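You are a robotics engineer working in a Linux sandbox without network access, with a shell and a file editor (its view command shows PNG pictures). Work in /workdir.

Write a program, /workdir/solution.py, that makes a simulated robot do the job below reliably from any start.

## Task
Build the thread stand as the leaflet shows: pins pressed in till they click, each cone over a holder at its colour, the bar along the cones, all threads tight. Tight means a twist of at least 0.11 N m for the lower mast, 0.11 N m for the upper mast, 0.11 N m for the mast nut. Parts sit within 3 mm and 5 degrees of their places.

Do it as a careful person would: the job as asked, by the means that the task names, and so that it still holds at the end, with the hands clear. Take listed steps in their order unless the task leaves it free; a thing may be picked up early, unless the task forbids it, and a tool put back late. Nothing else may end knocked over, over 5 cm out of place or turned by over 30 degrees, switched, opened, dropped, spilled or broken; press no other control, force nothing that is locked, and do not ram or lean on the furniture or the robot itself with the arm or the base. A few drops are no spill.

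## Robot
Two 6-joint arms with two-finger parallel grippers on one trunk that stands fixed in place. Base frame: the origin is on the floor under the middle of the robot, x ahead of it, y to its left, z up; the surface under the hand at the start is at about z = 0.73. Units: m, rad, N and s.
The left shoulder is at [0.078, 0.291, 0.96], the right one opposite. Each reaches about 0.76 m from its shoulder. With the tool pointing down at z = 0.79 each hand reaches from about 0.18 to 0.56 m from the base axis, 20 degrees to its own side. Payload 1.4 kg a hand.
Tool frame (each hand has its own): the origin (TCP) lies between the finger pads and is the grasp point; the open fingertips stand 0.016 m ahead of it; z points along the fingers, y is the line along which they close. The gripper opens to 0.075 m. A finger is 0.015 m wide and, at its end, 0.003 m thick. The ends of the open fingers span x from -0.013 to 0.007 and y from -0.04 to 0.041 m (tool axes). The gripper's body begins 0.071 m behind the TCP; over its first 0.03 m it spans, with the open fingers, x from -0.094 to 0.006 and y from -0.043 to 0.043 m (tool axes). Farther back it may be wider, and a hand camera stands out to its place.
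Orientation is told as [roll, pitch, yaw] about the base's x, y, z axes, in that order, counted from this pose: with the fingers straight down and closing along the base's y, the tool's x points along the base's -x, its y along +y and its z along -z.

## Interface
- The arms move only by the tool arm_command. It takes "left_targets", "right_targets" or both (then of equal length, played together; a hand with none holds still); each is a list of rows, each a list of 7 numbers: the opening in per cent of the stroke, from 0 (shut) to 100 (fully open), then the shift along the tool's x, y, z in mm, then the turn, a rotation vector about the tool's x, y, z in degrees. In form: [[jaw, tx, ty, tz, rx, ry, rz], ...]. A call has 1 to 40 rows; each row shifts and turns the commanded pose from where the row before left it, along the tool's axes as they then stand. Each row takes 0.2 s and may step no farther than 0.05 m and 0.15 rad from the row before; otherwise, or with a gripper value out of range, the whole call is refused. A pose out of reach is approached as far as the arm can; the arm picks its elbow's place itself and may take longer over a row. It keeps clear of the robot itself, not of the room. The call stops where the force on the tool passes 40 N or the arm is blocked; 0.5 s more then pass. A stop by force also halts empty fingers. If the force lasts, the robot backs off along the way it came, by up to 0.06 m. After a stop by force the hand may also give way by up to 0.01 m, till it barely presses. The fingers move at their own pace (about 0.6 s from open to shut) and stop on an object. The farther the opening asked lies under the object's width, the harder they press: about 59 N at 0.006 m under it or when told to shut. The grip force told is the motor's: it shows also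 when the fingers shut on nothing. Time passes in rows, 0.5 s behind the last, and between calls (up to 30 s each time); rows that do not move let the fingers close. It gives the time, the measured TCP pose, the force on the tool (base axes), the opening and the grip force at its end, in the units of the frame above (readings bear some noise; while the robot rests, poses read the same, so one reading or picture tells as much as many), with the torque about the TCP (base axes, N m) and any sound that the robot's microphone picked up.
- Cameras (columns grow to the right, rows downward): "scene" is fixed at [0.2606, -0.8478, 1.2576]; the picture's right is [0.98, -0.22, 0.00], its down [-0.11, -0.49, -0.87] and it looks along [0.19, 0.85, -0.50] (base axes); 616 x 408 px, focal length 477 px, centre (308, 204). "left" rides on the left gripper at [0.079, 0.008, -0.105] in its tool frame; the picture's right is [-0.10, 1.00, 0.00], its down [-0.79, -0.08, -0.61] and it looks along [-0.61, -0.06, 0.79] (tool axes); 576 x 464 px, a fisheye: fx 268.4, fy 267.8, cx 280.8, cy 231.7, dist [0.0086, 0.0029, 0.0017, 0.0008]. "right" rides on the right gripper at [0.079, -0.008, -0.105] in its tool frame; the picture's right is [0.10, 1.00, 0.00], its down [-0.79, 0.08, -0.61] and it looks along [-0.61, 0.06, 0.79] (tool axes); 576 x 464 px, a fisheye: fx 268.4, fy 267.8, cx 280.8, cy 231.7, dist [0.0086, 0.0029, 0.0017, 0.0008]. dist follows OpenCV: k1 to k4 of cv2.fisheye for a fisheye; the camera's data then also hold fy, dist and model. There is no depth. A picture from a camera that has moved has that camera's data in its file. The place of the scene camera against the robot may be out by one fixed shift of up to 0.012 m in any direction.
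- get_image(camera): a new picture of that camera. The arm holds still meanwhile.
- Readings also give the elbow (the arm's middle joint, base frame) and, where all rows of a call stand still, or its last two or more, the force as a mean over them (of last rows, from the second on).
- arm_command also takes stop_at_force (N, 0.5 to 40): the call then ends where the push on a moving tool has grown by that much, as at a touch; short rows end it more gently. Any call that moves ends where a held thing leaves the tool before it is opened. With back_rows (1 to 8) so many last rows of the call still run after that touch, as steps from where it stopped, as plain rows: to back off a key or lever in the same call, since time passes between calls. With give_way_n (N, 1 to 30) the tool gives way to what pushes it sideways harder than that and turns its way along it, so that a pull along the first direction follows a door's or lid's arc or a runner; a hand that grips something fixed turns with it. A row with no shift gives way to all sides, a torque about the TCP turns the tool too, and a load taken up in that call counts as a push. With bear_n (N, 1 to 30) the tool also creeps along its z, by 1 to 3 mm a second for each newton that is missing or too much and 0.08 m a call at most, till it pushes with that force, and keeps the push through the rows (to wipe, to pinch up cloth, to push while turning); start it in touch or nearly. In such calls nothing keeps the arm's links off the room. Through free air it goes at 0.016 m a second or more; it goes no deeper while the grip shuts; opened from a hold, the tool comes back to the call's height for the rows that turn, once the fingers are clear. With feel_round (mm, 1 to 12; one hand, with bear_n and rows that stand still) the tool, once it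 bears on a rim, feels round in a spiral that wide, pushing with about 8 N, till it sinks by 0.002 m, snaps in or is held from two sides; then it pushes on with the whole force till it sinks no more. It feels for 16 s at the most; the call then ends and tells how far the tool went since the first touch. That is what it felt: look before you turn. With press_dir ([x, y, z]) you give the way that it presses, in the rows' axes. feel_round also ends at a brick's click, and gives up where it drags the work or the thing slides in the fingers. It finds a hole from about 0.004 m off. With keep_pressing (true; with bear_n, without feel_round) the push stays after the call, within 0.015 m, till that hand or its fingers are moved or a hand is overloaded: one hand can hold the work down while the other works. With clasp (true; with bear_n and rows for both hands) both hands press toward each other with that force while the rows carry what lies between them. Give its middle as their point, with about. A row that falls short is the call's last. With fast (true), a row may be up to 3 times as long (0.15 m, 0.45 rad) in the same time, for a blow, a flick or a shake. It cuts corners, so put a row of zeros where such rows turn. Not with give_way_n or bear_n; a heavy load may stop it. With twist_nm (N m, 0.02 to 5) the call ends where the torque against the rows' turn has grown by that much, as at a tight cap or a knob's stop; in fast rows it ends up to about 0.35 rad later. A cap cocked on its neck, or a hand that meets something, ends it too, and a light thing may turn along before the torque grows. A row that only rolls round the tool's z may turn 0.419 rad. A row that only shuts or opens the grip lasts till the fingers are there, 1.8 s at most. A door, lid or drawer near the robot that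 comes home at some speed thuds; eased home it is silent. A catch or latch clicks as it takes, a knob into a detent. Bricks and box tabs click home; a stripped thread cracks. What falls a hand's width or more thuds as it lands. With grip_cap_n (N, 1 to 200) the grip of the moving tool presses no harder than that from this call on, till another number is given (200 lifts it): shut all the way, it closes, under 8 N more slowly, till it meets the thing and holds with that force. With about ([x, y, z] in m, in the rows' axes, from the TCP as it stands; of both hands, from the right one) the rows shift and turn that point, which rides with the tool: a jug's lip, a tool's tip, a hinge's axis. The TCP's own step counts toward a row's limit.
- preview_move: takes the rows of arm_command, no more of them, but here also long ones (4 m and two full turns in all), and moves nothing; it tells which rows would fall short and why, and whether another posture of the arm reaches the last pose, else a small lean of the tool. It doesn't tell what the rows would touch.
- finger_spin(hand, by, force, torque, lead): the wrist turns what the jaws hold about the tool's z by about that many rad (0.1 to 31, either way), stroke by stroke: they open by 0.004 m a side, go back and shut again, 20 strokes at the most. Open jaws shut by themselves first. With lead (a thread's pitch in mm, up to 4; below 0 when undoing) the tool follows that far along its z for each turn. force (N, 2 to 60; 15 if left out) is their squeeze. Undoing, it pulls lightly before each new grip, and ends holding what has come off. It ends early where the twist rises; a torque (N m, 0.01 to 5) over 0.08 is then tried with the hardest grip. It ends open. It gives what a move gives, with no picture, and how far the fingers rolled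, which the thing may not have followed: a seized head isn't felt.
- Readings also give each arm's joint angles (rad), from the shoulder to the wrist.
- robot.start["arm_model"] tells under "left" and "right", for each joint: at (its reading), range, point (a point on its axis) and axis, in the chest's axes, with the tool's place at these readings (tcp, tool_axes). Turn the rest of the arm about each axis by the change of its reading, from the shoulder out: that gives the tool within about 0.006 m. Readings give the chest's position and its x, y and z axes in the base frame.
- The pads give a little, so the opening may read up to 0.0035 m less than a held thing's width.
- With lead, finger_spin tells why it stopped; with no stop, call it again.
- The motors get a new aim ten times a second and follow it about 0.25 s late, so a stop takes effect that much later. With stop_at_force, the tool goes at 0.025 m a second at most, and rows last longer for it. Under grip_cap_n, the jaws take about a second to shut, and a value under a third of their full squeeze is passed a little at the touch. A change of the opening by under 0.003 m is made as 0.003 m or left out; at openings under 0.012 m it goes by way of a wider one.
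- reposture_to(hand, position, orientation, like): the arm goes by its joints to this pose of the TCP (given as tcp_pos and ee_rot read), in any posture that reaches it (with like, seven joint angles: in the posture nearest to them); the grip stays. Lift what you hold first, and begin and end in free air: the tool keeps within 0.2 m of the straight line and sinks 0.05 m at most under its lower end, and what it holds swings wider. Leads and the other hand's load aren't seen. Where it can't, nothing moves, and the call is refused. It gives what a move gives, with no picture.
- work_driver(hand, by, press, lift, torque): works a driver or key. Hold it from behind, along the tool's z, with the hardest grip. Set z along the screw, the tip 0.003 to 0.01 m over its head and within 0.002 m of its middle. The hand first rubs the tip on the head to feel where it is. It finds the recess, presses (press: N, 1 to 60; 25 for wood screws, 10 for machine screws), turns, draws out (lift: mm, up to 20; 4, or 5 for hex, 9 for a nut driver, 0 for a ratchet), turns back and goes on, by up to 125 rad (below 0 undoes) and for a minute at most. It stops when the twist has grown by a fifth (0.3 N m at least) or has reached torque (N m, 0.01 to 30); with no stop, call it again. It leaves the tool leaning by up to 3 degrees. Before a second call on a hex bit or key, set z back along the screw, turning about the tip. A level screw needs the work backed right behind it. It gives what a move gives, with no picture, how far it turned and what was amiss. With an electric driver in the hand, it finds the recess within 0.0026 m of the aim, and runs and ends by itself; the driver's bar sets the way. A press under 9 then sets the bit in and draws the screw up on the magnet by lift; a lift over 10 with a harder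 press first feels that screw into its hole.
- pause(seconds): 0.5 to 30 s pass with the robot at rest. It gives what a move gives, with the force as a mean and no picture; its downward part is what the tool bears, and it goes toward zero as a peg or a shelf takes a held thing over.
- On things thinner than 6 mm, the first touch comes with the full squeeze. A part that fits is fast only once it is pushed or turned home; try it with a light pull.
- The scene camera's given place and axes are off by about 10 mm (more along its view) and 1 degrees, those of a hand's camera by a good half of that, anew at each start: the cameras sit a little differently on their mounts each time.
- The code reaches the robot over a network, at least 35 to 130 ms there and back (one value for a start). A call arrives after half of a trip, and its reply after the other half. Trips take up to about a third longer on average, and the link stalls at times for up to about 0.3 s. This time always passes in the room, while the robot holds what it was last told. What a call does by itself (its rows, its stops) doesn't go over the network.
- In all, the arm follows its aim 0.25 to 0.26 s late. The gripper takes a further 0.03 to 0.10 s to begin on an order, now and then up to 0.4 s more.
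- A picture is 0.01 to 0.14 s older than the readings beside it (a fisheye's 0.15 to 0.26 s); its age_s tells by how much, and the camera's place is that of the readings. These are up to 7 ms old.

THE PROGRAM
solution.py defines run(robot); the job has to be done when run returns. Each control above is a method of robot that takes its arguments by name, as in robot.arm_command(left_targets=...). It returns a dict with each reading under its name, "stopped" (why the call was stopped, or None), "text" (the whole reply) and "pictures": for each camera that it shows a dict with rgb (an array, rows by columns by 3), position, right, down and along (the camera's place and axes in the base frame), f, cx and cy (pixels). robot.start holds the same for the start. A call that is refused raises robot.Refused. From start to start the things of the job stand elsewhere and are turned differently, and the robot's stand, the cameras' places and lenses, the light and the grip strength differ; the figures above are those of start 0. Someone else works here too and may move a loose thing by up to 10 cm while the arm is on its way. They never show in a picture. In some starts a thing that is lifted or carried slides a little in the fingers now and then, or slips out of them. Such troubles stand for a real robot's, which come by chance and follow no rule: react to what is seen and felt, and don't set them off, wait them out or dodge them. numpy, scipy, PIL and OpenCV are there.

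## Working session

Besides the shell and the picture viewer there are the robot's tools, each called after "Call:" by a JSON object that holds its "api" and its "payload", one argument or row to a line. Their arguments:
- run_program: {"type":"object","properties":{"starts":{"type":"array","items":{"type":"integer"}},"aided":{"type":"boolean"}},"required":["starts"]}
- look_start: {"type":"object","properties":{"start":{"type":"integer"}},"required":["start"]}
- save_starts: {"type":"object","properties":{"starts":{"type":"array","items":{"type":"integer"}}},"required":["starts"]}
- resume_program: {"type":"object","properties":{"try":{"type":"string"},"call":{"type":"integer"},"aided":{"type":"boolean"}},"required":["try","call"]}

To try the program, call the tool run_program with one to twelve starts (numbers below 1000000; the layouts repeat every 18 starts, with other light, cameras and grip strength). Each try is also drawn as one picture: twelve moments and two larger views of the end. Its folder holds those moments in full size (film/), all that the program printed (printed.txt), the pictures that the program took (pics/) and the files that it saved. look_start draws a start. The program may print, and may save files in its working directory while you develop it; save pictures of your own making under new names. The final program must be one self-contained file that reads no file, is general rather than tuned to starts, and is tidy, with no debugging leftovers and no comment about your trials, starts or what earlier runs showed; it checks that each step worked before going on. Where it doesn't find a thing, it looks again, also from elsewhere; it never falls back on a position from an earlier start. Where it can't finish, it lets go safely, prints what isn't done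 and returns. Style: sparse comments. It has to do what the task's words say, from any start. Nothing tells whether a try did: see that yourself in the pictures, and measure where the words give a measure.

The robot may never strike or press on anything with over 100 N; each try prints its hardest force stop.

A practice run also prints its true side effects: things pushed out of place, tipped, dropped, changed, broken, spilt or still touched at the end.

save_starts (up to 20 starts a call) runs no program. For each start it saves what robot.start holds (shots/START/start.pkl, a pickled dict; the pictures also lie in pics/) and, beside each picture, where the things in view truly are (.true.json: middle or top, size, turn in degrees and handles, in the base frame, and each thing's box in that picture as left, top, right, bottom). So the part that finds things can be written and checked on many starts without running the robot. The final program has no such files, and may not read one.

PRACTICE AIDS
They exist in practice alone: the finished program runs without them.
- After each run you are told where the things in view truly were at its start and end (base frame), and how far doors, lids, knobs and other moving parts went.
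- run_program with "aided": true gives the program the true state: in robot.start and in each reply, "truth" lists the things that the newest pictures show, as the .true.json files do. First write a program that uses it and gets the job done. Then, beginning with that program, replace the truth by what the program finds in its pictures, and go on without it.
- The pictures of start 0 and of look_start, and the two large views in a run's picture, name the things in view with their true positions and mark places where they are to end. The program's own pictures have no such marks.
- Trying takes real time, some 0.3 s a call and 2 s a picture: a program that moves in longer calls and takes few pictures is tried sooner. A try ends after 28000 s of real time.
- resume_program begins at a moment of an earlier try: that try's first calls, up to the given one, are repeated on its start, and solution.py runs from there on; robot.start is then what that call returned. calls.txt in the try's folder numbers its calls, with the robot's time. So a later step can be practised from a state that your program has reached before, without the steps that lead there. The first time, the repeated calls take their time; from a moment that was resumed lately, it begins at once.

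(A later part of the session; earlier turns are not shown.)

```bash
cd /workdir; cat src/60_job.py
```

```text
# ---------------------------------------------------------------- moving and looking

# Where a hand goes for an overview: x, y to its own side, z, heading to its own side, tilt.
SURVEY = ((0.27, 0.12, 1.01, -0.1, 0.05), (0.4, 0.12, 1.05, -0.1, 0.55), (0.39, 0.33, 1.05, 0.05, 0.5),
          (0.28, 0.33, 1.02, 0.25, 0.05))
# Where it rests: x, z, tilt.
RESTS = ((0.33, 1.03, 0.4), (0.35, 1.15, 0.7), (0.35, 1.3, 1.1))
UNSEEN = Thing("unseen parts", Block(0.7, 1.3, 0, 0.15), flat(0.52, 0))


class Worker:
    def __init__(self, robot):
        self.robot = robot
        self.arms = self.left, self.right = Arm(robot, "left"), Arm(robot, "right")
        self.base = Thing("cone stand base", Base(), flat(0.6, 0, math.pi / 2))
        self.things, self.sightings, self.ground, self.pending, self.unsure = [], [], None, None, True
        self.attempt, self.site, self.emptied, self.dropped, self.earlier = 0, None, set(), set(), []
        X, r = self.left.balls(self.left.q)
        self.bounds = Bounds(max(0.47, (X[0, :, 1] + r).max() + 0.01), -0.6, 0.55)

    def other(self, arm):
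        return self.right if arm is self.left else self.left

    def room(self, arm, but=(), alone=False, **hand):
        things = [t for t in self.things if t not in but] + [UNSEEN] * self.unsure
        return Room(arm, None if alone else self.other(arm), things, self.bounds, **hand)

    def go(self, arm, q):
        if arm.adrift:
            arm.realign()
        route = None if q is None else self.room(arm).route(q)
        if route is None:
            raise Trouble(f"the {arm.name} hand has no free way")
        if not arm.follow(route, 0.025 if arm.held else 0.04):
            raise Trouble(f"the {arm.name} arm was stopped on its way")

    def rest(self, arm, spare=None):
        """Parks an arm; higher up if the other one needs room for the posture spare."""
        side = np.sign(arm.kin.foot[1])
        for x, z, tilt in RESTS:
            q = arm.solve(tool_pose((x, 0.35 * side, z + 0.02 * bool(arm.held)), 0.15 * side, tilt))
            if spare is None or apart(arm.balls(q), self.other(arm).balls(spare)).min() > 0.09:
                break
        if np.abs(q - arm.q).max() > 0.1:
            self.go(arm, q)

    def visit(self, arm, T):
        """Takes a hand to the pose T, with the other one out of its way."""
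        q = arm.solve(T)
        self.rest(self.other(arm), q)
        self.go(arm, q)

    def look(self, arm):
        view = View(self.robot.get_image(camera=arm.name)["pictures"][arm.name])
        view.arm, view.q, view.way = arm, arm.q, arm.way
        view.hands = [(a, a.q, a.way, a.width, a.held, a.grip) for a in self.arms]
        for a in self.arms:
            if a.held:
                a.held.T = a.T @ a.grip
        self.cover(view)
        return view

    def cover(self, view):
        """Poses a view by the newest calibration, and notes what hides what in it."""
        view.T, view.covers = view.arm.cal.tool(view.q, view.way) @ view.arm.cal.mount, []
        places = {thing: thing.T for thing in self.things}
        for arm, q, way, width, held, grip in view.hands:
            view.cover("hand", arm.cal.tool(q, way), finger_slices(width))
            if held:
                places[held] = arm.cal.tool(q, way) @ grip
        for thing, T in places.items():
            view.cover(thing, T, thing.shape.slices)

    def survey(self, offset=0.0):
        """Pictures of the whole work area from high up."""
        views = []
        for arm in self.arms:
            if arm.held:
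                continue
            self.rest(self.other(arm))
            side, arm.jaw = np.sign(arm.kin.foot[1]), STROKE
            for x, y, z, heading, tilt in SURVEY:
                for lift in (0, 0.06):
                    p = (x + offset / 2 - lift, (y - offset) * side, z + lift)
                    q = arm.solve(tool_pose(p, (heading + 3 * offset) * side, tilt + lift))
                    if q is not None and self.room(arm).clearance(q)[0] > 0.03:
                        self.go(arm, q)
                        views.append(self.look(arm))
                        break
        return views

    def vantage(self, arm, thing, liking, nearest=0.2):
        """A posture with a free, slanting view of a thing; liking rates the bearing of the line of sight."""
        rng, room, other = np.random.default_rng(2), self.room(arm), self.other(arm)
        X = tf(thing.T, np.outer([0.05, 0.3, 0.55], thing.shape.height * UP))
        solids = Solids([t for t in self.things if t is not thing and (t.seat is None or norm((t.p - thing.p)[:2]) > 0.01)])
        hand, radii = other.balls(other.q, load=False)
        options = []
        for _ in range(400):
            way, slope = arm.bearing(thing.p) + rng.uniform(-1.2, 1.2), rng.uniform(0.55, 1.1)
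            distance, above, aside = rng.uniform(nearest, nearest + 0.12), rng.uniform(0.3, 0.6), rng.uniform(-0.5, 0.5)
            merit = liking(way) + 0.6 * slope - 2.5 * distance - 0.2 * abs(aside) - 0.2 * abs(way - arm.bearing(thing.p))
            eye = X[1] - distance * rotv([0, 0, way]) @ (math.sin(slope), 0, -math.cos(slope))
            T = tool_pose((0, 0, 0), way + aside, slope - 0.66 + above)
            options.append((merit, eye, shift(*(eye - tf(T, arm.cal.mount[:3, 3]))) @ T))
        for _, eye, T in sorted(options, key=lambda option: -option[0]):
            q = arm.solve(T, 0.1)
            rays = np.linspace(X, np.tile(eye, (3, 1)), 25)[3:].reshape(-1, 3)
            if q is not None and room.clearance(q)[0] > 0.03 and solids.distance(rays).min() > 0.003 \
                    and (norm(rays[:, None] - hand[0], axis=-1) - radii).min() > 0 and room.route(q):
                return q
        return None

    def refit(self, thing, view, slack=0.003, turn=0.02, doubt=1.0):
        """Fits a resting thing near where it is held to be; the base is fitted with what is fast in it."""
        things = [thing] + [t for t in self.things if thing is self.base and t.seat is not None and t.shape in FAST]
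        cov = thing.doubt(slack, 0.0002, 0.001, turn)
        return Fit([view], things, thing.T, cov + camera_doubt(view, thing.T, 0.001 * doubt, 0.004 * doubt))

    def move_base(self, T):
        self.base.T = flat(*T[:2, 3], yaw_of(T))
        for thing in self.things:
            if thing.seat is not None:
                thing.T = self.base.T @ thing.seat

    def spot_base(self, view):
        """The base's fits, either way round, in a view whose pose is only roughly known."""
        for _, T in itertools.islice(standing([view], bare_table([view]), self.base.shape, "plate"), 1):
            for yaw in (0, math.pi):
                guess = flat(*T[:2, 3], yaw_of(T) % math.pi + yaw)
                for scale in (1, 0.7, 0.4):
                    ray = np.r_[unit(tf(inv(guess), view.T[:3, 3])), 0, 0, 0]
                    cov = spread(0.012, 0.004, 0.002, 0.04, 0.035, 0.03) + np.outer(ray, ray) * 0.03 ** 2
                    fit = Fit([view], [self.base], guess, cov * scale ** 2)
                    guess = fit.T
                yield fit
        view.forget()

    def find_base(self):
        """Finds the base in an overview and takes a first measure of the arms' errors from it."""
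        for offset in (0, 0.07, -0.05):
            self.things = []
            found = [(view, fits) for view in self.survey(offset) for fits in [list(self.spot_base(view))] if fits]
            way = int(np.argmax([sum(fits[k].score ** 4 * fits[k].count for _, fits in found) for k in (0, 1)]))
            dev_note(self, "base", " ".join("%s%.2f/%.2f" % (v.arm.name[0], f[way].score, f[1 - way].score) for v, f in found))  #dev
            found = [(view, fits[way]) for view, fits in found if fits[way].score > 0.6 and fits[way].count > 150]
            if {view.arm for view, _ in found} == set(self.arms):
                break
        else:
            raise Trouble("the base isn't in sight")
        for view, fit in found:
            self.base.T = fit.T
        self.base.shape.order = label_order([(view, fit.T) for view, fit in found])
        self.things, self.sightings = [self.base], [Sighting(view, fit, 0) for view, fit in found]
        self.move_base(calibrate(self.arms, self.sightings)[0])
        far = tf(self.base.T, corners(-0.195, 0.195, -0.055, 0.055, 0))[:, 0].max() + 0.04
        self.bounds = self.bounds._replace(far=max(far, self.bounds.far))

    def calibration_looks(self, arm, count):
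        """Postures with the base in view that tell most about the arm's errors."""
        rng, room, found = np.random.default_rng(len(self.sightings)), self.room(arm), []
        for _ in range(500):
            aim = tf(self.base.T, (rng.uniform(-0.1, 0.1), rng.uniform(-0.04, 0.04), PLATE))
            T = tool_pose(aim, arm.bearing(aim) + rng.uniform(-1.4, 1.4), rng.uniform(0, 0.8))
            T = T @ twist([0, 0, 0, rng.uniform(-0.25, 0.25), 0, 0])
            ray = T[:3, :3] @ (-0.4, 0, 0.92)
            T[:3, 3] = aim - ray * (rng.uniform(0.87, 1.0) - aim[2]) / max(-ray[2], 0.45)
            q = arm.solve(T, 0.1) if ray[2] < -0.45 else None
            if q is not None and room.clearance(q)[0] > 0.04:
                camera, J = arm.cal.camera(q, 0)
                found.append((q, np.diag([1000] * 3 + [300] * 3) @ adjoint(inv(camera)) @ J))
        H, chosen = np.diag(Calibration.SIGMA ** -2), []
        for _ in range(min(count, len(found))):
            cov = np.linalg.inv(H)
            q, J = found.pop(int(np.argmax([np.linalg.det(np.eye(6) + J @ cov @ J.T) for _, J in found])))
            H += J.T @ J
            chosen.append(q)
        while chosen:
            yield chosen.pop(int(np.argmin(np.abs(np.array(chosen) - arm.q) @ REACH)))

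    def calibrate(self, count, doubt):
        """Looks at the base from many sides to learn the arms' errors."""
        group, fresh = len(self.sightings), []
        for arm in self.arms:
            self.rest(self.other(arm))
            arm.jaw, views = STROKE, []
            for q in self.calibration_looks(arm, count):
                self.go(arm, q)
                views.append(self.look(arm))
                fit = self.refit(self.base, views[-1], 0.004, doubt=doubt)
                views[-1].forget()
                if fit.score > 0.5 and fit.count > 100:
                    fresh.append(Sighting(views[-1], fit, group))
            if sum(s.view.arm is arm for s in fresh) < 0.6 * count:
                raise Trouble("the base isn't where it was")
            if arm.cal.tips is None:
                arm.cal.tips = fingertips(views)
        place = calibrate(self.arms, self.sightings + fresh)[group]
        dev_note(self, "misfits", np.array([s.misfit for s in self.sightings + fresh]))  #dev
        if np.percentile([s.misfit for s in fresh], 75) > 8:
            raise Trouble("the base has moved meanwhile")
        self.sightings += fresh
        self.move_base(place)
        self.base.shape.order = label_order([(s.view, s.view.T @ s.seen) for s in self.sightings])

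    def count(self, name):
        return sum(t.name == name for t in self.things)

    def admit(self, views, kind, T, slack, slot=None):
        """Adds a thing to those known if its edges show near the pose T; fainter ones do where it is expected."""
        if self.count(kind.name) >= kind.count:
            return
        thing = Thing(kind.name, kind.shape, T)
        thing.slot, expected = slot, kind.paint == "wood" or slot and slot not in self.emptied
        score, found, _ = confirm(views, thing, slack)
        thing.T = rested(found, T)
        core = tf(thing.T, thing.shape.core)
        if kind.paint == "steel":
            painted = evidence(views, core, "dark", None)[0].mean() < 0.4
        else:
            painted = evidence(views, core, kind.paint)[0].mean() > 0.2
        free = all(Solids([t]).distance(core).min() > 0 for t in self.things
                    if t.shape in HOLDS and (t.seat is None or t.shape is thing.shape))
        if slot: dev_note(self, "slot", kind.name, slot, slot in self.emptied, score)  #dev
        if score > (0.3 if expected else 0.48) and painted and free:
            self.things.append(thing)
            dev_found(self, thing, score)  #dev
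            for view in views:
                self.cover(view)

    def list_things(self, views):
        """Finds the racks and the parts that are neither in the stand nor in a hand."""
        racks = [t for t in self.things if t.shape in (PIN_RACK, MAST_RACK)]
        self.things = [t for t in self.things if t is self.base or t.seat is not None or t in (self.left.held, self.right.held)]
        for view in views:
            self.cover(view)
        bare = bare_table(views)
        self.locate_base(views, bare)
        if self.pending and not (self.left.held or self.right.held):
            name, seat = self.pending
            for rise in (0, 0.003, 0.006, 0.009) if KINDS[name].shape in (PIN, *THREADED) else (0,):
                self.admit(views, KINDS[name], self.base.T @ shift(seat.x, AXIS_Y, seat.z + rise), 0.0015)
        for kind in KINDS.values():
            if kind.shape in SLOTS:
                rack, places, foot = SLOTS[kind.shape]
                for T, x in itertools.product([t.T for t in self.things if t.name == rack], places):
                    self.admit(views, kind, T @ shift(x, 0, foot), 0.003, (rack, x))
            elif self.count(kind.name) < kind.count and (kind.count > 1 or kind.name not in self.dropped):
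                allowed = Solids(self.things).distance(cells_at(0.005)) > 0.005
                for _, T in itertools.islice(standing(views, bare, kind.shape, kind.paint, allowed), kind.count + 4):
                    self.admit(views, kind, T, 0.007)
            self.things += [t for t in racks if t.name == kind.name and not self.count(t.name)]

    def locate_base(self, views, bare):
        score, T, _ = confirm(views, self.base, 0.004)
        if score < 0.45:
            fast = [t for t in self.things if t.seat is not None]
            for view in views:
                view.covers = [c for c in view.covers if c[1] is not self.base and c[1] not in fast]
            for _, T in itertools.islice(standing(views, bare, self.base.shape, "plate"), 1):
                self.move_base(flat(*T[:2, 3], yaw_of(self.base.T) + wrap(yaw_of(T) - yaw_of(self.base.T), math.pi)))
            for view in views:
                self.cover(view)
            score, T, _ = confirm(views, self.base, 0.01)
        dev_note(self, "base found", score, untwist(inv(self.base.T) @ T) * MM)  #dev
        if score < 0.35:
            raise Trouble("the base isn't in sight")
        self.move_base(T)
        for view in views:
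            self.cover(view)

    def missing(self):
        return [kind.name for kind in KINDS.values() if self.count(kind.name) < kind.count]

    def guesses(self, views, kind):
        """What may be a missing part, however it came to rest, best first; what showed earlier on counts against it."""
        seen = volume(views, kind.paint, self.base) - np.maximum(volume(self.earlier, kind.paint, self.base), 0)
        top, found = relief(self.things), []
        known = np.float32(np.maximum(bare_table(views), top > 0) * (CELLS[..., 0] < self.bounds.far + 0.03))
        for shape in [kind.shape] + [EDGEWISE] * (kind.shape is BAR):
            for vote, T in resting(seen, top, known, shape):
                thing = Thing(kind.name, shape, T)
                thing.under = [self.base] * int(lookup(top, tf(T, shape.inner)[:, :2]).max() > 0)
                score, thing.T, _ = confirm(views, thing, 0.007)
                found.append((score + 0.5 * vote - max(confirm(self.earlier, thing, 0.001)[0] - 0.35, 0), thing))
        found.sort(key=lambda guess: -guess[0])
        for value, thing in found[:6]: dev_note(self, "guess", thing.name, value, thing.middle * 1000, lean_of(thing.T) / DEG)  #dev
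        return [thing for value, thing in found if value > 0.35]

    def look_closely(self, thing):
        views, known = [], self.things
        self.things = known + [thing]
        try:
            for aside in (-0.8, 0.8):
                for arm in sorted((a for a in self.arms if not a.held), key=lambda a: a.span(thing.p)):
                    self.rest(self.other(arm))
                    arm.jaw, wish = STROKE, arm.bearing(thing.p) + aside
                    q = self.vantage(arm, thing, lambda way: 0.5 * math.cos(way - wish), 0.15)
                    if q is not None:
                        self.go(arm, q)
                        views.append(self.look(arm))
                        break
        finally:
            self.things = known
        for view in views:
            self.cover(view)
        return views

    def search(self, views, kind):
        """Looks for a part that has fallen, and from near by at how it lies."""
        guesses = self.guesses(views, kind)
        for _ in range(4):
            if not guesses or self.count(kind.name) >= kind.count:
                return
            first = guesses[0]
            rivals = [t for t in guesses if norm(t.middle - first.middle) < 0.012 + 0.3 * first.shape.size]
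            guesses, close = [t for t in guesses if t not in rivals], self.look_closely(first) or views
            rivals = rivals[:5] + [first.reversed(way) for way in (-0.008, 0.008) if kind.shape in THREADED and first.fallen]
            fits = [(*confirm(close, thing, 0.005), thing) for thing in rivals]
            for score, T, merit, thing in fits: dev_note(self, "close", thing.name, score, merit, tf(T, thing.shape.middle) * 1000, T[:3, 2])  #dev
            score, T, _, thing = max(fits, key=lambda fit: fit[2])
            for view in close: dev_fit(self, "close", thing, view, Fit([view], [thing], T, camera_doubt(view, T, 0.001, 0.002), False))  #dev
            if score > 0.45:
                thing.T = T if thing.fallen else flat(*T[:2, 3], yaw_of(T), T[2, 3])
                self.things.append(thing)
                for view in views:
                    self.cover(view)

    def take_stock(self):
        """Looks where everything is, and again from elsewhere while something is missing."""
        views = []
        for offset in (0, 0.07, -0.05):
            views = views[-8:] + self.survey(offset)
            self.list_things(views)
            dev_note(self, "missing", self.missing())  #dev
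            if not self.missing():
                self.earlier = views[-8:]
            for name in self.missing() if offset and self.earlier else ():
                if KINDS[name].shape in HOLDS:
                    self.search(views, KINDS[name])
            if not self.missing():
                break
        if self.ground is None:
            X = np.vstack([tf(t.T, t.shape.balls[:, :3]) for t in self.things])
            self.ground = cv2.convexHull(np.float32(X[:, :2]))
            self.bounds = Bounds(max(self.bounds.left, X[:, 1].max() + 0.07), min(X[:, 1].min() - 0.08, -0.6),
                                 max(self.bounds.far, X[:, 0].max() + 0.03))
        self.unsure = False

    def check_things(self, view):
        """Makes sure that the view shows no bare table where a thing should be."""
        for thing in self.things:
            paint = KINDS[thing.name].paint if thing.name in KINDS else None
            if paint not in (None, "steel") and thing.shape is not LOWER and thing.seat is None \
                    and thing not in (self.left.held, self.right.held) and norm(thing.p - view.T[:3, 3]) < 0.45:
                seen, told = evidence([view], tf(thing.T, thing.shape.core), paint, but=[thing, *thing.under])
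                if told.sum() >= 2 and seen.sum() / told.sum() < -0.25:
                    raise Trouble(f"the {thing.name} has been moved")
```

```bash
cd /workdir; cat src/70_handle.py
```

```text
# ---------------------------------------------------------------- picking and placing

Plan = namedtuple("Plan", "merit arm thing grip T")
NO_PLAN = Plan(-np.inf, None, None, None, None)
TILTS = (0.35, 0.5, 0.62, 0.74, 0.86, 0.98)
LOW_TILTS = (0.17, 0, -0.15, -0.3, -0.45)


def nominal_grip(shape, tilt):
    hold = HOLDS[shape]
    return inv(tool_pose((-hold.back, 0, hold.height), 0, tilt))


def tilt_of(grip):
    return math.atan2(grip[2, 0], -grip[2, 2])


def hand_pose(grip, p, heading):
    """The hand's pose that stands a part at p."""
    return flat(p[0], p[1], heading, p[2]) @ inv(grip)


def leaning(shape, tilt, pitch, limit):
    """A stance near the given pitch, leaning by up to limit where that spares the hand a steep tilt."""
    return stance(shape, pitch + np.clip(tilt - pitch - np.clip(tilt - pitch, -0.2, 0.75), -limit, limit))


def setting(thing, grip):
    """How a part is let go to stand: one that had fallen may lean so far that it still comes down on its foot."""
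    shape = thing.shape
    if shape is EDGEWISE:
        return pose(rotv([0.9, 0, 0]), (0, 0.008, 0.009))
    if not thing.fallen or shape in (BAR, *FAST):
        return np.eye(4)
    return leaning(shape, tilt_of(grip), 0, 0.42 * math.atan2(shape.outline[0, 0], shape.middle[2]))


def clear_height(shape):
    """How far the hand has to rise for its fingers to be over a part."""
    return shape.height - HOLDS[shape].height + 0.032


def hover(shape, seat):
    """How far over its seat a part is brought; a long one may have slid down in the fingers on the way."""
    return seat.entry - seat.z + (0.015 if shape in (BAR, NUT, HOLDER) else 0.027)


def seated(base, seat):
    return base @ shift(seat.x, AXIS_Y, seat.z)


class Handler(Worker):
    def loose(self, name):
        return [t for t in self.things if t.name == name and t.seat is None]

    def stud(self, T=None):
        return tf(self.base.T if T is None else T, (0, AXIS_Y, BOSS))

    def handy(self):
        return self.stud() - (0.15, 0, 0)

    def on_mate(self, thing):
        """Whether this is the part that is being fitted, and it sits on its mate."""
        if not self.pending or thing.name != self.pending[0] or lean_of(thing.T) > 0.3:
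            return False
        seat, (x, y, z) = self.pending[1], tf(inv(self.base.T), thing.p)
        return math.hypot(x - seat.x, y - AXIS_Y) < 0.006 + seat.play and seat.z - 0.005 < z < seat.entry - 0.003

    @contextlib.contextmanager
    def supposing(self, things):
        """For planning as if these were the things on the table and both hands were empty."""
        known, held = self.things, (self.left.held, self.right.held)
        self.things, self.left.held, self.right.held = things, None, None
        try:
            yield
        finally:
            self.things, (self.left.held, self.right.held) = known, held

    def headings(self, arm, shape, T):
        if isinstance(shape, Tinted):
            return [yaw_of(T), yaw_of(T) + math.pi]
        return arm.bearing(T[:3, 3]) + np.arange(-90, 91, 15) * DEG

    def reach(self, room, T, rise):
        """The merit of the hand's pose T and of the way down to it."""
        arm = room.arm
        ends = [arm.solve(raised(T, dz), 0.07) for dz in (rise, 0.008, 0)]
        if any(q is None for q in ends):
            return -np.inf
        gaps = room.clearance([*np.linspace(ends[0], ends[1], int(rise / 0.02) + 2), ends[2]])
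        if min(gaps[:-1].min() - 0.004, gaps[-1]) <= (-0.005 if arm.held else 0):
            return -np.inf
        return 1 - max(1 - gaps[:-1].min() / 0.014, 0) - max(0.9 - ends[0][2], 0)

    def approach(self, room, grip, p, headings, rise):
        """The merit of the best heading for the hand at a part that stands at p and over it, and that heading."""
        best, bearing = (-np.inf, None), room.arm.bearing(p)
        for heading in sorted(headings, key=lambda h: abs(wrap(h - bearing))):
            cost = 0.15 * abs(wrap(heading - bearing))
            if 1 - cost < best[0]:
                break
            merit = self.reach(room, hand_pose(grip, p, heading), rise) - cost
            if merit > best[0]:
                best = (merit, heading)
        return best

    def swing(self, room, grip, p):
        """The headings, clockwise, through which the hand can turn a part that stands at p."""
        arm, ends = room.arm, []
        for way in (1, -1):
            turn = -0.1
            while turn < 1.15:
                q = arm.solve(hand_pose(grip, p, arm.bearing(p) + way * (turn + 0.1)), 0.1)
                if q is None or room.clearance(q)[0] < 0.008:
                    break
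                turn += 0.1
            ends.append(arm.bearing(p) + way * turn)
        return ends

    def room_at(self, arm, thing, p, **hand):
        """The room for a hand with a part at p, without the part and what it is fitted onto."""
        mates = [t for t in self.things if t.seat is not None and t.shape is not CONE and norm((t.p - p)[:2]) < 0.01]
        room = self.room(arm, [thing, *mates], **{"alone": True, "width": HOLDS[thing.shape].gape, "load": False, **hand})
        return room.plus([Thing(t.name, BAR, raised(t.T, -0.01)) for t in mates if t.shape is BAR and t is not thing])

    def placing(self, arm, thing, grip, goal, rise):
        """The merit of setting a part down at the pose goal, and the heading for it."""
        p, headings = goal[:3, 3], self.headings(arm, thing.shape, goal)
        room = self.room_at(arm, thing, p)
        if p[2] < TABLE + 0.003:
            return self.approach(room, grip @ inv(setting(thing, grip)), p, headings, rise)
        merit, heading = self.approach(room, grip, p, headings, rise)
        if heading is not None and thing.shape in THREADED and not thing.fallen:
            first, last = self.swing(room, grip, p)
            merit = merit - max(1.8 - (first - last), 0) if first - last > 0.6 else -np.inf
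        return merit, heading

    def plan(self, things, goal=None, rise=0.03):
        """The best way to take one of these parts to the pose goal (with None: just to take it)."""
        best = NO_PLAN
        for arm, tilt in itertools.product(self.arms, TILTS + LOW_TILTS):
            shape, merit = things[0].shape, 1 - 0.5 * tilt if tilt in TILTS else 0.45 + 0.3 * tilt
            grip = nominal_grip(shape, tilt)
            near = [t for t in things if arm.span(t.p) < 0.74]
            if arm.held or not near or merit + 1 < best.merit:
                continue
            if goal is not None:
                merit += self.placing(arm, things[0], grip, goal, rise)[0] - 1
            for thing in near:
                if merit + 1 > best.merit:
                    value, heading = self.approach(self.room_at(arm, thing, thing.p), grip, thing.p,
                                                   self.headings(arm, shape, thing.T), clear_height(shape))
                    if merit + value > best.merit:
                        best = Plan(merit + value, arm, thing, grip, flat(*thing.p[:2], heading, thing.p[2]))
        return best

    def sight(self, thing, view):
        """Where a resting thing is, as the hand that took this view sees it."""
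        fit = self.refit(thing, view)
        if fit.score < 0.5:
            wide = self.refit(thing, view, 0.009, 0.05)
            fit = wide if wide.score > fit.score + 0.1 else fit
        dev_fit(self, "sight", thing, view, fit)  #dev
        if fit.score < 0.3:
            raise Trouble(f"the {thing.name} isn't where it was")
        return fit.T

    def grasp(self, plan):
        _, arm, thing, grip, T = plan
        shape, hold = thing.shape, HOLDS[thing.shape]
        arm.jaw = hold.gape
        self.visit(arm, raised(T @ inv(grip), clear_height(shape)))
        view = self.look(arm)
        self.check_things(view)
        T = self.sight(thing, view) @ inv(thing.T) @ T
        thing.T = T if thing.fallen else flat(*T[:2, 3], yaw_of(T), T[2, 3])
        T = thing.T @ inv(grip)
        arm.slide(raised(T, 0.004))
        if arm.settle(T, 0.0013, tries=8, upright=0.8) > 0.005:
            raise Trouble(f"the {arm.name} hand doesn't get to the {thing.name}")
        arm.set_jaw(0)
        dev_note(self, "gripped", arm.width * 1000, arm.squeeze, untwist(inv(T) @ arm.T) * MM)  #dev
        if not arm.holds(shape):
            arm.set_jaw(hold.gape)
            raise Trouble(f"the fingers missed the {thing.name}")
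        found = inv(arm.T) @ thing.T
        pitch = untwist(found @ inv(grip))[4]
        arm.held, arm.grip = thing, pose(rotv([0, pitch, 0]) @ grip[:3, :3], found[:3, 3] * (1, 0, 1))
        return view

    def pick(self, plan):
        self.grasp(plan)
        self.emptied.add(plan.thing.slot)
        plan.arm.slide(raised(plan.arm.T, 0.035 if plan.thing.shape is PIN else 0.028), learn=False)

    def fit_held(self, arm, view, grip, slide=0.0008, turn=0.012):
        """Fits the held part near a grip; the other hand's view comes with a doubt of its own, which is left out again."""
        A, T = adjoint(inv(grip)), arm.T @ grip
        cov = A @ spread(0.001, 0.0005, 0.001, 0.004, turn, 0.004) @ A.T + spread(0, 0, slide, 0, 0, 0)
        total = cov + camera_doubt(view, T, 0.0015, 0.004) * (view.arm is not arm)
        fit = Fit([view], [arm.held], T, total)
        fit.grip = grip @ twist(cov @ np.linalg.solve(total, untwist(inv(T) @ fit.T)))
        return fit

    def side_view(self, arm):
        """The other hand's picture of the held part, taken along the line on which the fingers close."""
        other, across = self.other(arm), yaw_of(arm.T @ pose(DOWN)) + math.pi / 2
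        q = None if other.held else self.vantage(other, arm.held, lambda way: abs(math.cos(way - across)))
        if q is None:
            return None
        self.go(other, q)
        view = self.look(other)
        self.rest(other, arm.q)
        return view

    def regard_held(self, arm, view, doubtful=False):
        """Measures how the part sits in the fingers; if it may have slid or turned, the other hand looks as well."""
        thing, grip = arm.held, arm.grip
        best = self.fit_held(arm, view, grip)
        slid = max((self.fit_held(arm, view, grip @ shift(0, 0, -way), 0.003) for way in (0.007, 0.014, 0.021, 0.028)),
                   key=lambda fit: fit.merit)
        dev_fit(self, "held %.1f %.1f" % (slid.merit - best.merit, (inv(grip) @ slid.grip)[2, 3] * 1000), thing, view, best)  #dev
        if slid.merit > best.merit + 2 + 0.03 * best.count:
            best, doubtful = slid, True
        side = self.side_view(arm) if doubtful or best.score < 0.35 else None
        if side:
            pairs = []
            for way, pitch in itertools.product((-0.006, 0, 0.008, 0.016, 0.024), (-0.36, -0.24, -0.12, 0, 0.12, 0.24, 0.36)):
                far = self.fit_held(arm, side, twist([0, 0, 0, 0, pitch, 0]) @ grip @ shift(0, 0, -way), 0.003, 0.05)
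                pairs.append((far.merit - abs(way) / 0.012 - abs(pitch) / 0.15, far))
            pairs = [(merit + near.merit, far, near) for merit, far in sorted(pairs, key=lambda pair: -pair[0])[:6]
                     for near in [self.fit_held(arm, view, far.grip, 0.002, 0.008)]]
            _, far, near = max(pairs, key=lambda pair: pair[0])
            dev_fit(self, "side", thing, side, far)  #dev
            dev_fit(self, "again", thing, view, near)  #dev
            if far.score > 0.4 and far.share > 0.4 and near.score > 0.35:
                best = near
        if best.score > 0.25:
            arm.grip = best.grip
            thing.T = arm.T @ arm.grip

    def release(self, arm):
        thing = arm.held
        thing.T = arm.T @ arm.grip
        arm.held = None
        arm.set_jaw(HOLDS[thing.shape].gape)
        self.back_off(arm, clear_height(thing.shape))

    def back_off(self, arm, rise):
        start, ahead = arm.T, unit(arm.T[:3, 2] * LEVEL)
        for way in (UP, UP - 0.4 * ahead, UP - ahead, -start[:3, 2]):
            path = [arm.solve(shift(*(share * rise * way)) @ start, 0.05) for share in (0.25, 0.5, 0.75, 1)]
            if path[-1] is not None:
                return arm.follow([q for q in path if q is not None], 0.012)
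        return arm.follow([arm.q + arm.kin.sign * (0, -2 * rise, 0, 0, 0, 0)], 0.012)

    def put_down(self, arm, goal):
        """Stands the held part on the table, or lays it there if goal is a lying pose."""
        thing, lying = arm.held, lean_of(goal) > 1
        if not lying:
            heading = self.placing(arm, thing, arm.grip, goal, 0.03)[1]
            if heading is None:
                raise Trouble(f"the {thing.name} can't be put down there")
            goal = flat(*goal[:2, 3], heading) @ setting(thing, arm.grip)
        self.visit(arm, raised(goal, 0.03) @ inv(arm.grip))
        self.regard_held(arm, self.look(arm))
        arm.slide(raised(goal, 0.003) @ inv(arm.grip))
        arm.slide(raised(goal, -0.002) @ inv(arm.grip), 0.003, push=(tf(arm.grip, thing.shape.middle), -1.5 * UP))
        self.release(arm)
        thing.shape, thing.fallen, thing.under = KINDS[thing.name].shape, lying, []
        if lying:
            way = attitude(thing)[0]
            thing.T = flat(*thing.middle[:2], way) @ stance(thing.shape, thing.shape.lying)
        else:
            thing.T = flat(*thing.p[:2], yaw_of(thing.T))
            self.dropped.discard(thing.name)
        thing.T = rested(self.sight(thing, self.look(arm)), thing.T)

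    def on_table(self, X, margin=0.0):
        """Whether points lie within the ground on which things were found."""
        return np.array([cv2.pointPolygonTest(self.ground, (float(x), float(y)), True) >= margin
                         for x, y in np.reshape(X, (-1, 3))[:, :2]]).reshape(np.shape(X)[:-1])

    def free_spots(self, thing, wish, keep_free=()):
        """Poses on the table with room for a part, the nearest to wish first."""
        solids = Solids([t for t in self.things if t is not thing] + list(keep_free) + CHEST)
        grid = np.mgrid[0.2:0.7:0.025, -0.5:0.5:0.025].reshape(2, -1).T
        grid = np.c_[grid, np.full(len(grid), TABLE)]
        grid = grid[self.on_table(grid) & (solids.distance(grid + 0.008 * UP) > 0.03)]
        balls, given = thing.shape.balls[thing.shape.balls[:, 2] < 0.02], []
        for p in grid[np.argsort(norm((grid - wish)[:, :2], axis=1))]:
            for yaw in np.arange(12) * 15 * DEG if isinstance(thing.shape, Tinted) else [0]:
                T = flat(*p[:2], yaw)
                X, ends = tf(T, balls[:, :3]), tf(T, np.outer((-1, 1), (thing.shape.radius, 0, 0)))
                if all(norm(ends - other, axis=1).max() >= 0.04 for other in given) \
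                        and (solids.distance(X) - balls[:, 3]).min() > 0.025 and self.on_table(X[::5], -0.02).all():
                    given.append(ends)
                    yield T

    def prospect(self, thing, spot, seat=None):
        """The merit of taking a part from the pose spot to its seat, with the stand as it will be by then."""
        part, site = Thing(thing.name, KINDS[thing.name].shape, spot), self.base.T if self.site is None else self.site
        earlier = list(SEATS)[:list(SEATS).index(part.shape)]
        things = [t for t in self.things if t not in (self.base, thing) and t.shape not in earlier]
        things += [Thing("part", shape, seated(site, s), np.eye(4)) for shape in earlier for s in SEATS[shape]]
        with self.supposing(things + [Thing("base", self.base.shape, site)]):
            if seat or part.shape in (BAR, NUT):
                seat = seat or SEATS[part.shape][0]
                return self.plan([part], seated(site, seat), hover(part.shape, seat)).merit
            return self.plan([part]).merit - 0.2

    def set_aside(self, thing, wish, keep_free=(), seat=None):
        """Moves a part to a free spot near wish from which it can later be taken to its seat."""
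        holder = [arm for arm in self.arms if arm.held is thing]
        if not holder and self.plan([thing]).arm is None:
            raise Trouble(f"the {thing.name} is out of reach")
        best = (-np.inf, None, None)
        for judged, spot in enumerate(self.free_spots(thing, wish, keep_free), 1):
            if holder:
                there = Plan(self.placing(holder[0], thing, holder[0].grip, spot, 0.03)[0], holder[0], thing, None, None)
            else:
                there = self.plan([thing], spot)
            if there.merit + 0.6 > best[0]:
                best = max(best, (min(self.prospect(thing, spot, seat), there.merit + 0.6), there, spot), key=lambda b: b[0])
            if best[0] > 1.3 - 0.03 * judged or judged > 80:
                break
        merit, there, spot = best
        dev_note(self, "aside", thing.name, merit, judged, spot is not None and (spot[:3, 3], yaw_of(spot), there.arm.name))  #dev
        if spot is None:
            raise Trouble(f"there is no free spot for the {thing.name}")
        if not holder:
            self.pick(there)
        self.put_down(there.arm, spot)

    def empty_hands(self):
        for arm in self.arms:
            if arm.held:
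                self.set_aside(arm.held, arm.T[:3, 3])
```

```bash
cd /workdir; cat src/72_fallen.py src/75_haul.py
```

```text
# ---------------------------------------------------------------- parts that have fallen

class Retriever(Handler):
    def takes(self, thing, skews=(0, -0.25, 0.25, -0.5, 0.5)):
        """The ways to take a fallen part. Shutting, the fingers turn one that lies askew to them."""
        shape, hold, (way, pitch) = thing.shape, HOLDS[thing.shape], attitude(thing)
        pivot, round_part, inverted = tf(thing.T, hold.height * UP), isinstance(shape, Lathe), pitch > 2.8
        depth = shape.height - hold.height if inverted else shape.radius_at(hold.height) if round_part else hold.height
        for arm in self.arms:
            if arm.held or arm.span(pivot) > 0.72:
                continue
            room = self.room(arm, alone=True, width=hold.gape)
            ways = [(heading, math.pi, 0) for heading in self.headings(arm, shape, thing.T)] if inverted else \
                [(way + turn + askew, sign * pitch, askew) for turn, sign in ((0, 1), (math.pi, -1))
                 for askew in (skews if round_part else (0,))]
            for (heading, lean, askew), tilt in itertools.product(ways, np.arange(-0.7, 0.95, 0.1)):
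                aside = abs(wrap(heading - arm.bearing(pivot)))
                if aside < 2:
                    R = rotv([0, 0, heading]) @ rotv([0, lean, 0])
                    T = pose(R, pivot - hold.height * R[:, 2])
                    tips = 0.0135 * math.cos(tilt) + 0.003 * math.sin(tilt) + 0.0025
                    hand = raised(T @ inv(nominal_grip(shape, tilt + lean)), max(tips - depth, 0))
                    merit = self.reach(room, raised(hand, 0.003), clear_height(shape)) - 0.15 * aside - 0.6 * abs(askew)
                    if merit > -np.inf:
                        yield Plan(merit - 0.3 * abs(tilt - 0.2), arm, thing, inv(hand) @ T, T)

    def footing(self, arm, thing, grip):
        """The merit of setting upright a part that is held so: a slender one on its mate, any other on the table."""
        if abs(tilt_of(grip)) > 1.6:
            return -np.inf
        if thing.shape in FAST:
            seat = self.pending[1] if self.pending and self.pending[0] == thing.name else SEATS[thing.shape][0]
            return self.placing(arm, thing, grip, seated(self.base.T, seat), hover(thing.shape, seat))[0]
        best = -np.inf
        for spot in itertools.islice(self.free_spots(thing, arm.kin.foot * (1, 0.7, 0) + (0.33, 0, 0)), 0, 60, 2):
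            best = max(best, self.placing(arm, thing, grip, spot, 0.03)[0])
            if best > 0.6:
                break
        return best

    def righting(self, thing, footings, **options):
        """The best way to take a fallen part from which it can be set upright at once."""
        best = NO_PLAN
        for plan in sorted(self.takes(thing, **options), key=lambda plan: -plan.merit):
            key = plan.arm, round(tilt_of(plan.grip), 2)
            if plan.merit + 1 < best.merit:
                break
            if key not in footings:
                footings[key] = self.footing(plan.arm, thing, plan.grip)
            if plan.merit + footings[key] > best.merit:
                best = plan._replace(merit=plan.merit + footings[key])
        return best

    def lay_down(self, arm):
        """Lays the held part where it can be taken anew and set upright."""
        thing, shape, tilt = arm.held, arm.held.shape, tilt_of(arm.grip)
        rest, others = math.copysign(shape.lying, tilt), [t for t in self.things if t is not thing]
        room, footings = self.room(arm, alone=True, width=HOLDS[shape].gape, load=False), {}
        best = (-np.inf, None)
        for k, spot in enumerate(self.free_spots(thing, arm.kin.foot * (1, 0.7, 0) + (0.3, 0, 0))):
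            for heading in arm.bearing(spot[:3, 3]) + np.arange(-90, 91, 30) * DEG:
                laid = Thing(thing.name, shape, flat(*spot[:2, 3], heading) @ stance(shape, rest))
                goal = flat(*spot[:2, 3], heading) @ leaning(shape, tilt, rest, 0.3 * (shape in (HOLDER, NUT)))
                X = tf(laid.T, shape.balls[:, :3])
                if room.solids.distance(X).min() < 0.025 or not self.on_table(X[::8], -0.01).all():
                    continue
                merit = self.reach(room, raised(goal, 0.003) @ inv(arm.grip), 0.03) + 0.6
                if merit > best[0]:
                    with self.supposing(others + [laid]):
                        merit = min(merit, self.righting(laid, footings, skews=(0,)).merit)
                    best = max(best, (merit, goal), key=lambda option: option[0])
            if best[0] > 1.0 - 0.03 * k or k > 60:
                break
        dev_note(self, "lay", thing.name, best[0], k, best[1] is not None and (best[1][:3, 3], best[1][:3, 2]))  #dev
        if best[1] is None:
            raise Trouble(f"there is no free spot for the {thing.name}")
        self.put_down(arm, best[1])

    def take_up(self, thing):
        """Gets a fallen part into a hand that can set it upright; if it lies ill for that, it is laid elsewhere first."""
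        for last in (False, False, True):
            plan = self.righting(thing, {})
            dev_note(self, "righting", thing.name, plan.merit, plan.arm and (plan.arm.name, tilt_of(plan.grip), attitude(Thing("", thing.shape, plan.T))))  #dev
            if plan.merit < 0 and not last and isinstance(thing.shape, Lathe):
                most = thing.shape.lying + 0.3 * (thing.shape in (HOLDER, NUT))
                plain = max((p for p in self.takes(thing) if -most - 0.35 < tilt_of(p.grip) < most + 0.8),
                            key=lambda p: p.merit, default=NO_PLAN)
                dev_note(self, "plain", plain.merit, plain.arm and (plain.arm.name, tilt_of(plain.grip)))  #dev
                if plain.merit > plan.merit + 0.3:
                    self.pick(plain)
                    self.lay_down(plain.arm)
                    continue
            if plan.arm is None:
                break
            self.pick(plan)
            return plan.arm
        raise Trouble(f"the fallen {thing.name} can't be taken")

    def set_aside(self, thing, wish, keep_free=(), seat=None):
        for arm in self.arms:
            if arm.held is thing and thing.fallen and isinstance(thing.shape, Lathe) \
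                    and (thing.shape in FAST or self.footing(arm, thing, arm.grip) == -np.inf):
                return self.lay_down(arm)
        return super().set_aside(thing, wish, keep_free, seat)

    def tidy(self):
        """Stands up what has fallen and takes down what has landed on other things; slender parts wait for their turn."""
        for thing in [t for t in self.things if t.shape in HOLDS and t.shape not in FAST and t.seat is None]:
            held = thing in (self.left.held, self.right.held)
            if thing.fallen and not held:
                self.take_up(thing)
            if thing.fallen or thing.p[2] > TABLE + 0.008 and not held and not self.on_mate(thing):
                self.set_aside(thing, (thing.p + self.handy()) / 2)
            if thing.fallen:
                raise Trouble(f"the {thing.name} still lies on its side")


# ---------------------------------------------------------------- bringing the base within reach

Site = namedtuple("Site", "cost legs sweep bar in_way")


class Hauler(Retriever):
    def bar_spots(self):
        """Where the bar is, and where else it might lie in front of the base, with the cost of moving it there."""
        for bar in self.loose("thread guide bar"):
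            yield 0, bar
            for x, y, yaw in itertools.product(np.arange(0.26, 0.5, 0.015), np.arange(-8, 8) * 0.02, range(70, 111, 10)):
                spot = Thing(bar.name, BAR, flat(x, y, yaw * DEG))
                if self.on_table(tf(spot.T, BAR.core / 2), -0.005).all() and self.on_table(tf(spot.T, BAR.core), -0.03).all():
                    yield 1 + abs(y) + 0.003 * abs(yaw - 90), spot

    def ways_in(self):
        """Ways to draw the base nearer, straight or sideways first: their legs and the ground that they sweep."""
        start = self.base.T
        yield [], [self.base]
        for x, y in itertools.product(np.arange(0.43, start[0, 3], 0.01), np.arange(-16, 13) * 0.01):
            T = flat(x, y, yaw_of(start))
            if self.on_table(tf(T, corners(-0.18, 0.18, -0.04, 0.04, 0)), -0.01).all():
                for legs in [[T]] + [[flat(start[0, 3], y, yaw_of(start)), T]] * int(abs(y - start[1, 3]) > 0.03):
                    yield legs, [Thing("way", self.base.shape, a + s * (b - a)) for a, b in zip([start] + legs, legs)
                                 for s in np.linspace(0.15, 1, 6 // len(legs))]

    def sites(self, reluctance):
        """Places for the base and the bar, best first; each move that they take costs."""
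        others = [t for t in self.things if t is not self.base and t.shape is not BAR]
        owner = np.repeat(np.arange(len(others)), [len(t.shape.balls) for t in others])
        feet = np.vstack([tf(t.T, t.shape.balls[:, :3]) for t in others]) * LEVEL + (TABLE + 0.01) * UP
        radii = np.hstack([t.shape.balls[:, 3] for t in others])
        margin = np.minimum(0.02, Solids([self.base]).distance(feet) - radii - 0.002)
        fixed = {k for k, t in enumerate(others) if t.shape not in (NUT, HOLDER, CONE)}

        def touched(ground, margin):
            return set(owner[Solids(ground).distance(feet) - radii < margin])

        spots = [(moves, spot, touched([spot], 0.02) if moves else set()) for moves, spot in self.bar_spots()]
        spots = [spot for spot in spots if not spot[2] & fixed]
        along = np.outer(np.linspace(-0.15, 0.15, 11), (1, 0, 0)) + 0.01 * UP
        X = np.array([tf(spot.T, along) for _, spot, _ in spots]).reshape(-1, len(along), 3)
        options = []
        for legs, sweep in self.ways_in():
            in_way, stud = touched(sweep, margin), self.stud(sweep[-1].T)
            if in_way & fixed:
                continue
            left, right = (arm.span(stud) for arm in self.arms)
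            cost = max(left - 0.48, 0) + max(right - 0.5, 0) + 3 * max(left - 0.53, 0) + 0.02 * norm(stud - self.stud())
            gaps = Solids(sweep).distance(X)
            free = np.flatnonzero((gaps.min(1) > 0.028) & (gaps[:, 3:8].min(1) > 0.045))
            for moves, spot, more in [spots[k] for k in free] if spots else [(0, None, set())]:
                moves += len(in_way | more) + 1.5 * len(legs)
                options.append(Site(cost + reluctance * moves, legs, sweep, spot, [others[k] for k in in_way | more]))
        return sorted(options, key=lambda site: site.cost)

    def stud_grip(self, arm, way):
        """The best way for an arm to take the base by its stud and draw it along way: merit, arm, grip, heading."""
        room, p, best = self.room(arm, [self.base], alone=True, width=0.03), self.stud(), (-np.inf, arm, None, None)
        for tilt, aside in itertools.product(TILTS, np.arange(-45, 46, 15) * DEG):
            grip = inv(shift(0, 0, 0.0075) @ tool_pose((0, 0, 0), 0, tilt) @ shift(0, 0, -0.007))
            heading = arm.bearing(p) + aside
            if 1 - tilt > best[0]:
                merit = min(self.approach(room, grip, p + s * way, [heading], 0.035)[0] for s in (0, 0.5, 1)) - tilt
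                best = max(best, (merit, arm, grip, heading), key=lambda option: option[0])
        return best

    def haul(self, way):
        """Draws the base a short way by its stud, lifting some of its weight."""
        merit, arm, grip, heading = max((self.stud_grip(arm, way) for arm in self.arms), key=lambda option: option[0])
        if merit == -np.inf:
            raise Trouble("the base is out of reach")
        arm.jaw = 0.03
        self.visit(arm, hand_pose(grip, self.stud() + 0.035 * UP, heading))
        view = self.look(arm)
        self.check_things(view)
        frame = self.sight(self.base, view)
        start, point = self.stud(frame), tf(grip, (0, 0, 0.0075))
        arm.slide(hand_pose(grip, start + 0.004 * UP, heading))
        arm.settle(hand_pose(grip, start, heading), 0.0012, upright=1)
        arm.set_jaw(0)
        pull, moved = 9.0, np.zeros(3)
        for _ in range(40):
            rest = way - moved
            if norm(rest) < 0.008 or not 0.004 < arm.width < 0.012:
                break
            step = unit(rest) * min(norm(rest), 0.015)
            ran = arm.bear(hand_pose(grip, start + moved + step, heading), point, pull * (unit(rest) + 0.7 * UP))
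            before, moved = moved, (tf(arm.T @ grip, (0, 0, 0)) - start) * LEVEL
            pull = float(np.clip(pull + 1.5 * (1 - (moved - before) @ step / (step @ step)), 3, 17)) if ran else 6.0
            dev_note(self, "pull %.1f" % pull, moved * 1000, (tf(arm.T @ grip, (0, 0, 0)) - start)[2] * 1000, arm.force, arm.width)  #dev
        arm.set_jaw(0.03)
        self.move_base(shift(*moved) @ frame)
        self.back_off(arm, 0.06)
        self.move_base(self.sight(self.base, self.look(arm)))

    def choose_site(self):
        """The best site for which the parts in the way can be taken and the bar can be got to its spot."""
        merits = {}
        for site in self.sites(0.015 * (1 + self.attempt)):
            merits.update({t: self.plan([t]).merit for t in site.in_way if t not in merits})
            if any(merits[t] < 0.3 for t in site.in_way):
                continue
            if site.bar is None or site.bar in self.things:
                return site._replace(sweep=site.sweep + [site.bar] * bool(site.bar), bar=None)
            if site.bar not in merits and len(merits) < 60:
                with self.supposing([t for t in self.things if t not in site.in_way]):
                    merits[site.bar] = self.plan(self.loose(site.bar.name), site.bar.T).merit
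            if merits.get(site.bar, 0) > 0.4:
                return site._replace(sweep=site.sweep + [site.bar])
        return Site(0, [], [], None, [])

    def draw_in(self):
        """Clears the way and draws the base to where both hands can work on it."""
        self.empty_hands()
        _, legs, ground, spot, in_way = self.choose_site()
        self.site = legs[-1] if legs else None
        dev_note(self, "site", [T[:2, 3] for T in legs], [a.span(self.stud(self.site)) for a in self.arms], spot is not None and (spot.p, yaw_of(spot.T)), [t.name for t in in_way])  #dev
        for thing in sorted(in_way, key=lambda t: -t.shape.height):
            self.set_aside(thing, thing.p, ground)
        if spot:
            plan = self.plan(self.loose(spot.name), spot.T)
            if plan.arm is None:
                raise Trouble("the bar can't be moved out of the base's way")
            self.pick(plan)
            self.put_down(plan.arm, spot.T)
        for T, _ in itertools.product(legs, range(4)):
            way = self.stud(T) - self.stud()
            if norm(way) > 0.015:
                self.haul(way / math.ceil(norm(way) / 0.13))

    def look_ahead(self):
        """Moves the parts that the stand would shut off by the time they are needed."""
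        self.site = None
        for thing in [t for t in self.things if t.shape in (HOLDER, CONE, BAR, NUT) and t.seat is None]:
            later = self.prospect(thing, thing.T)
            if later < 0.4 and self.plan([thing]).merit > later + 0.7:
                self.set_aside(thing, thing.p)
```

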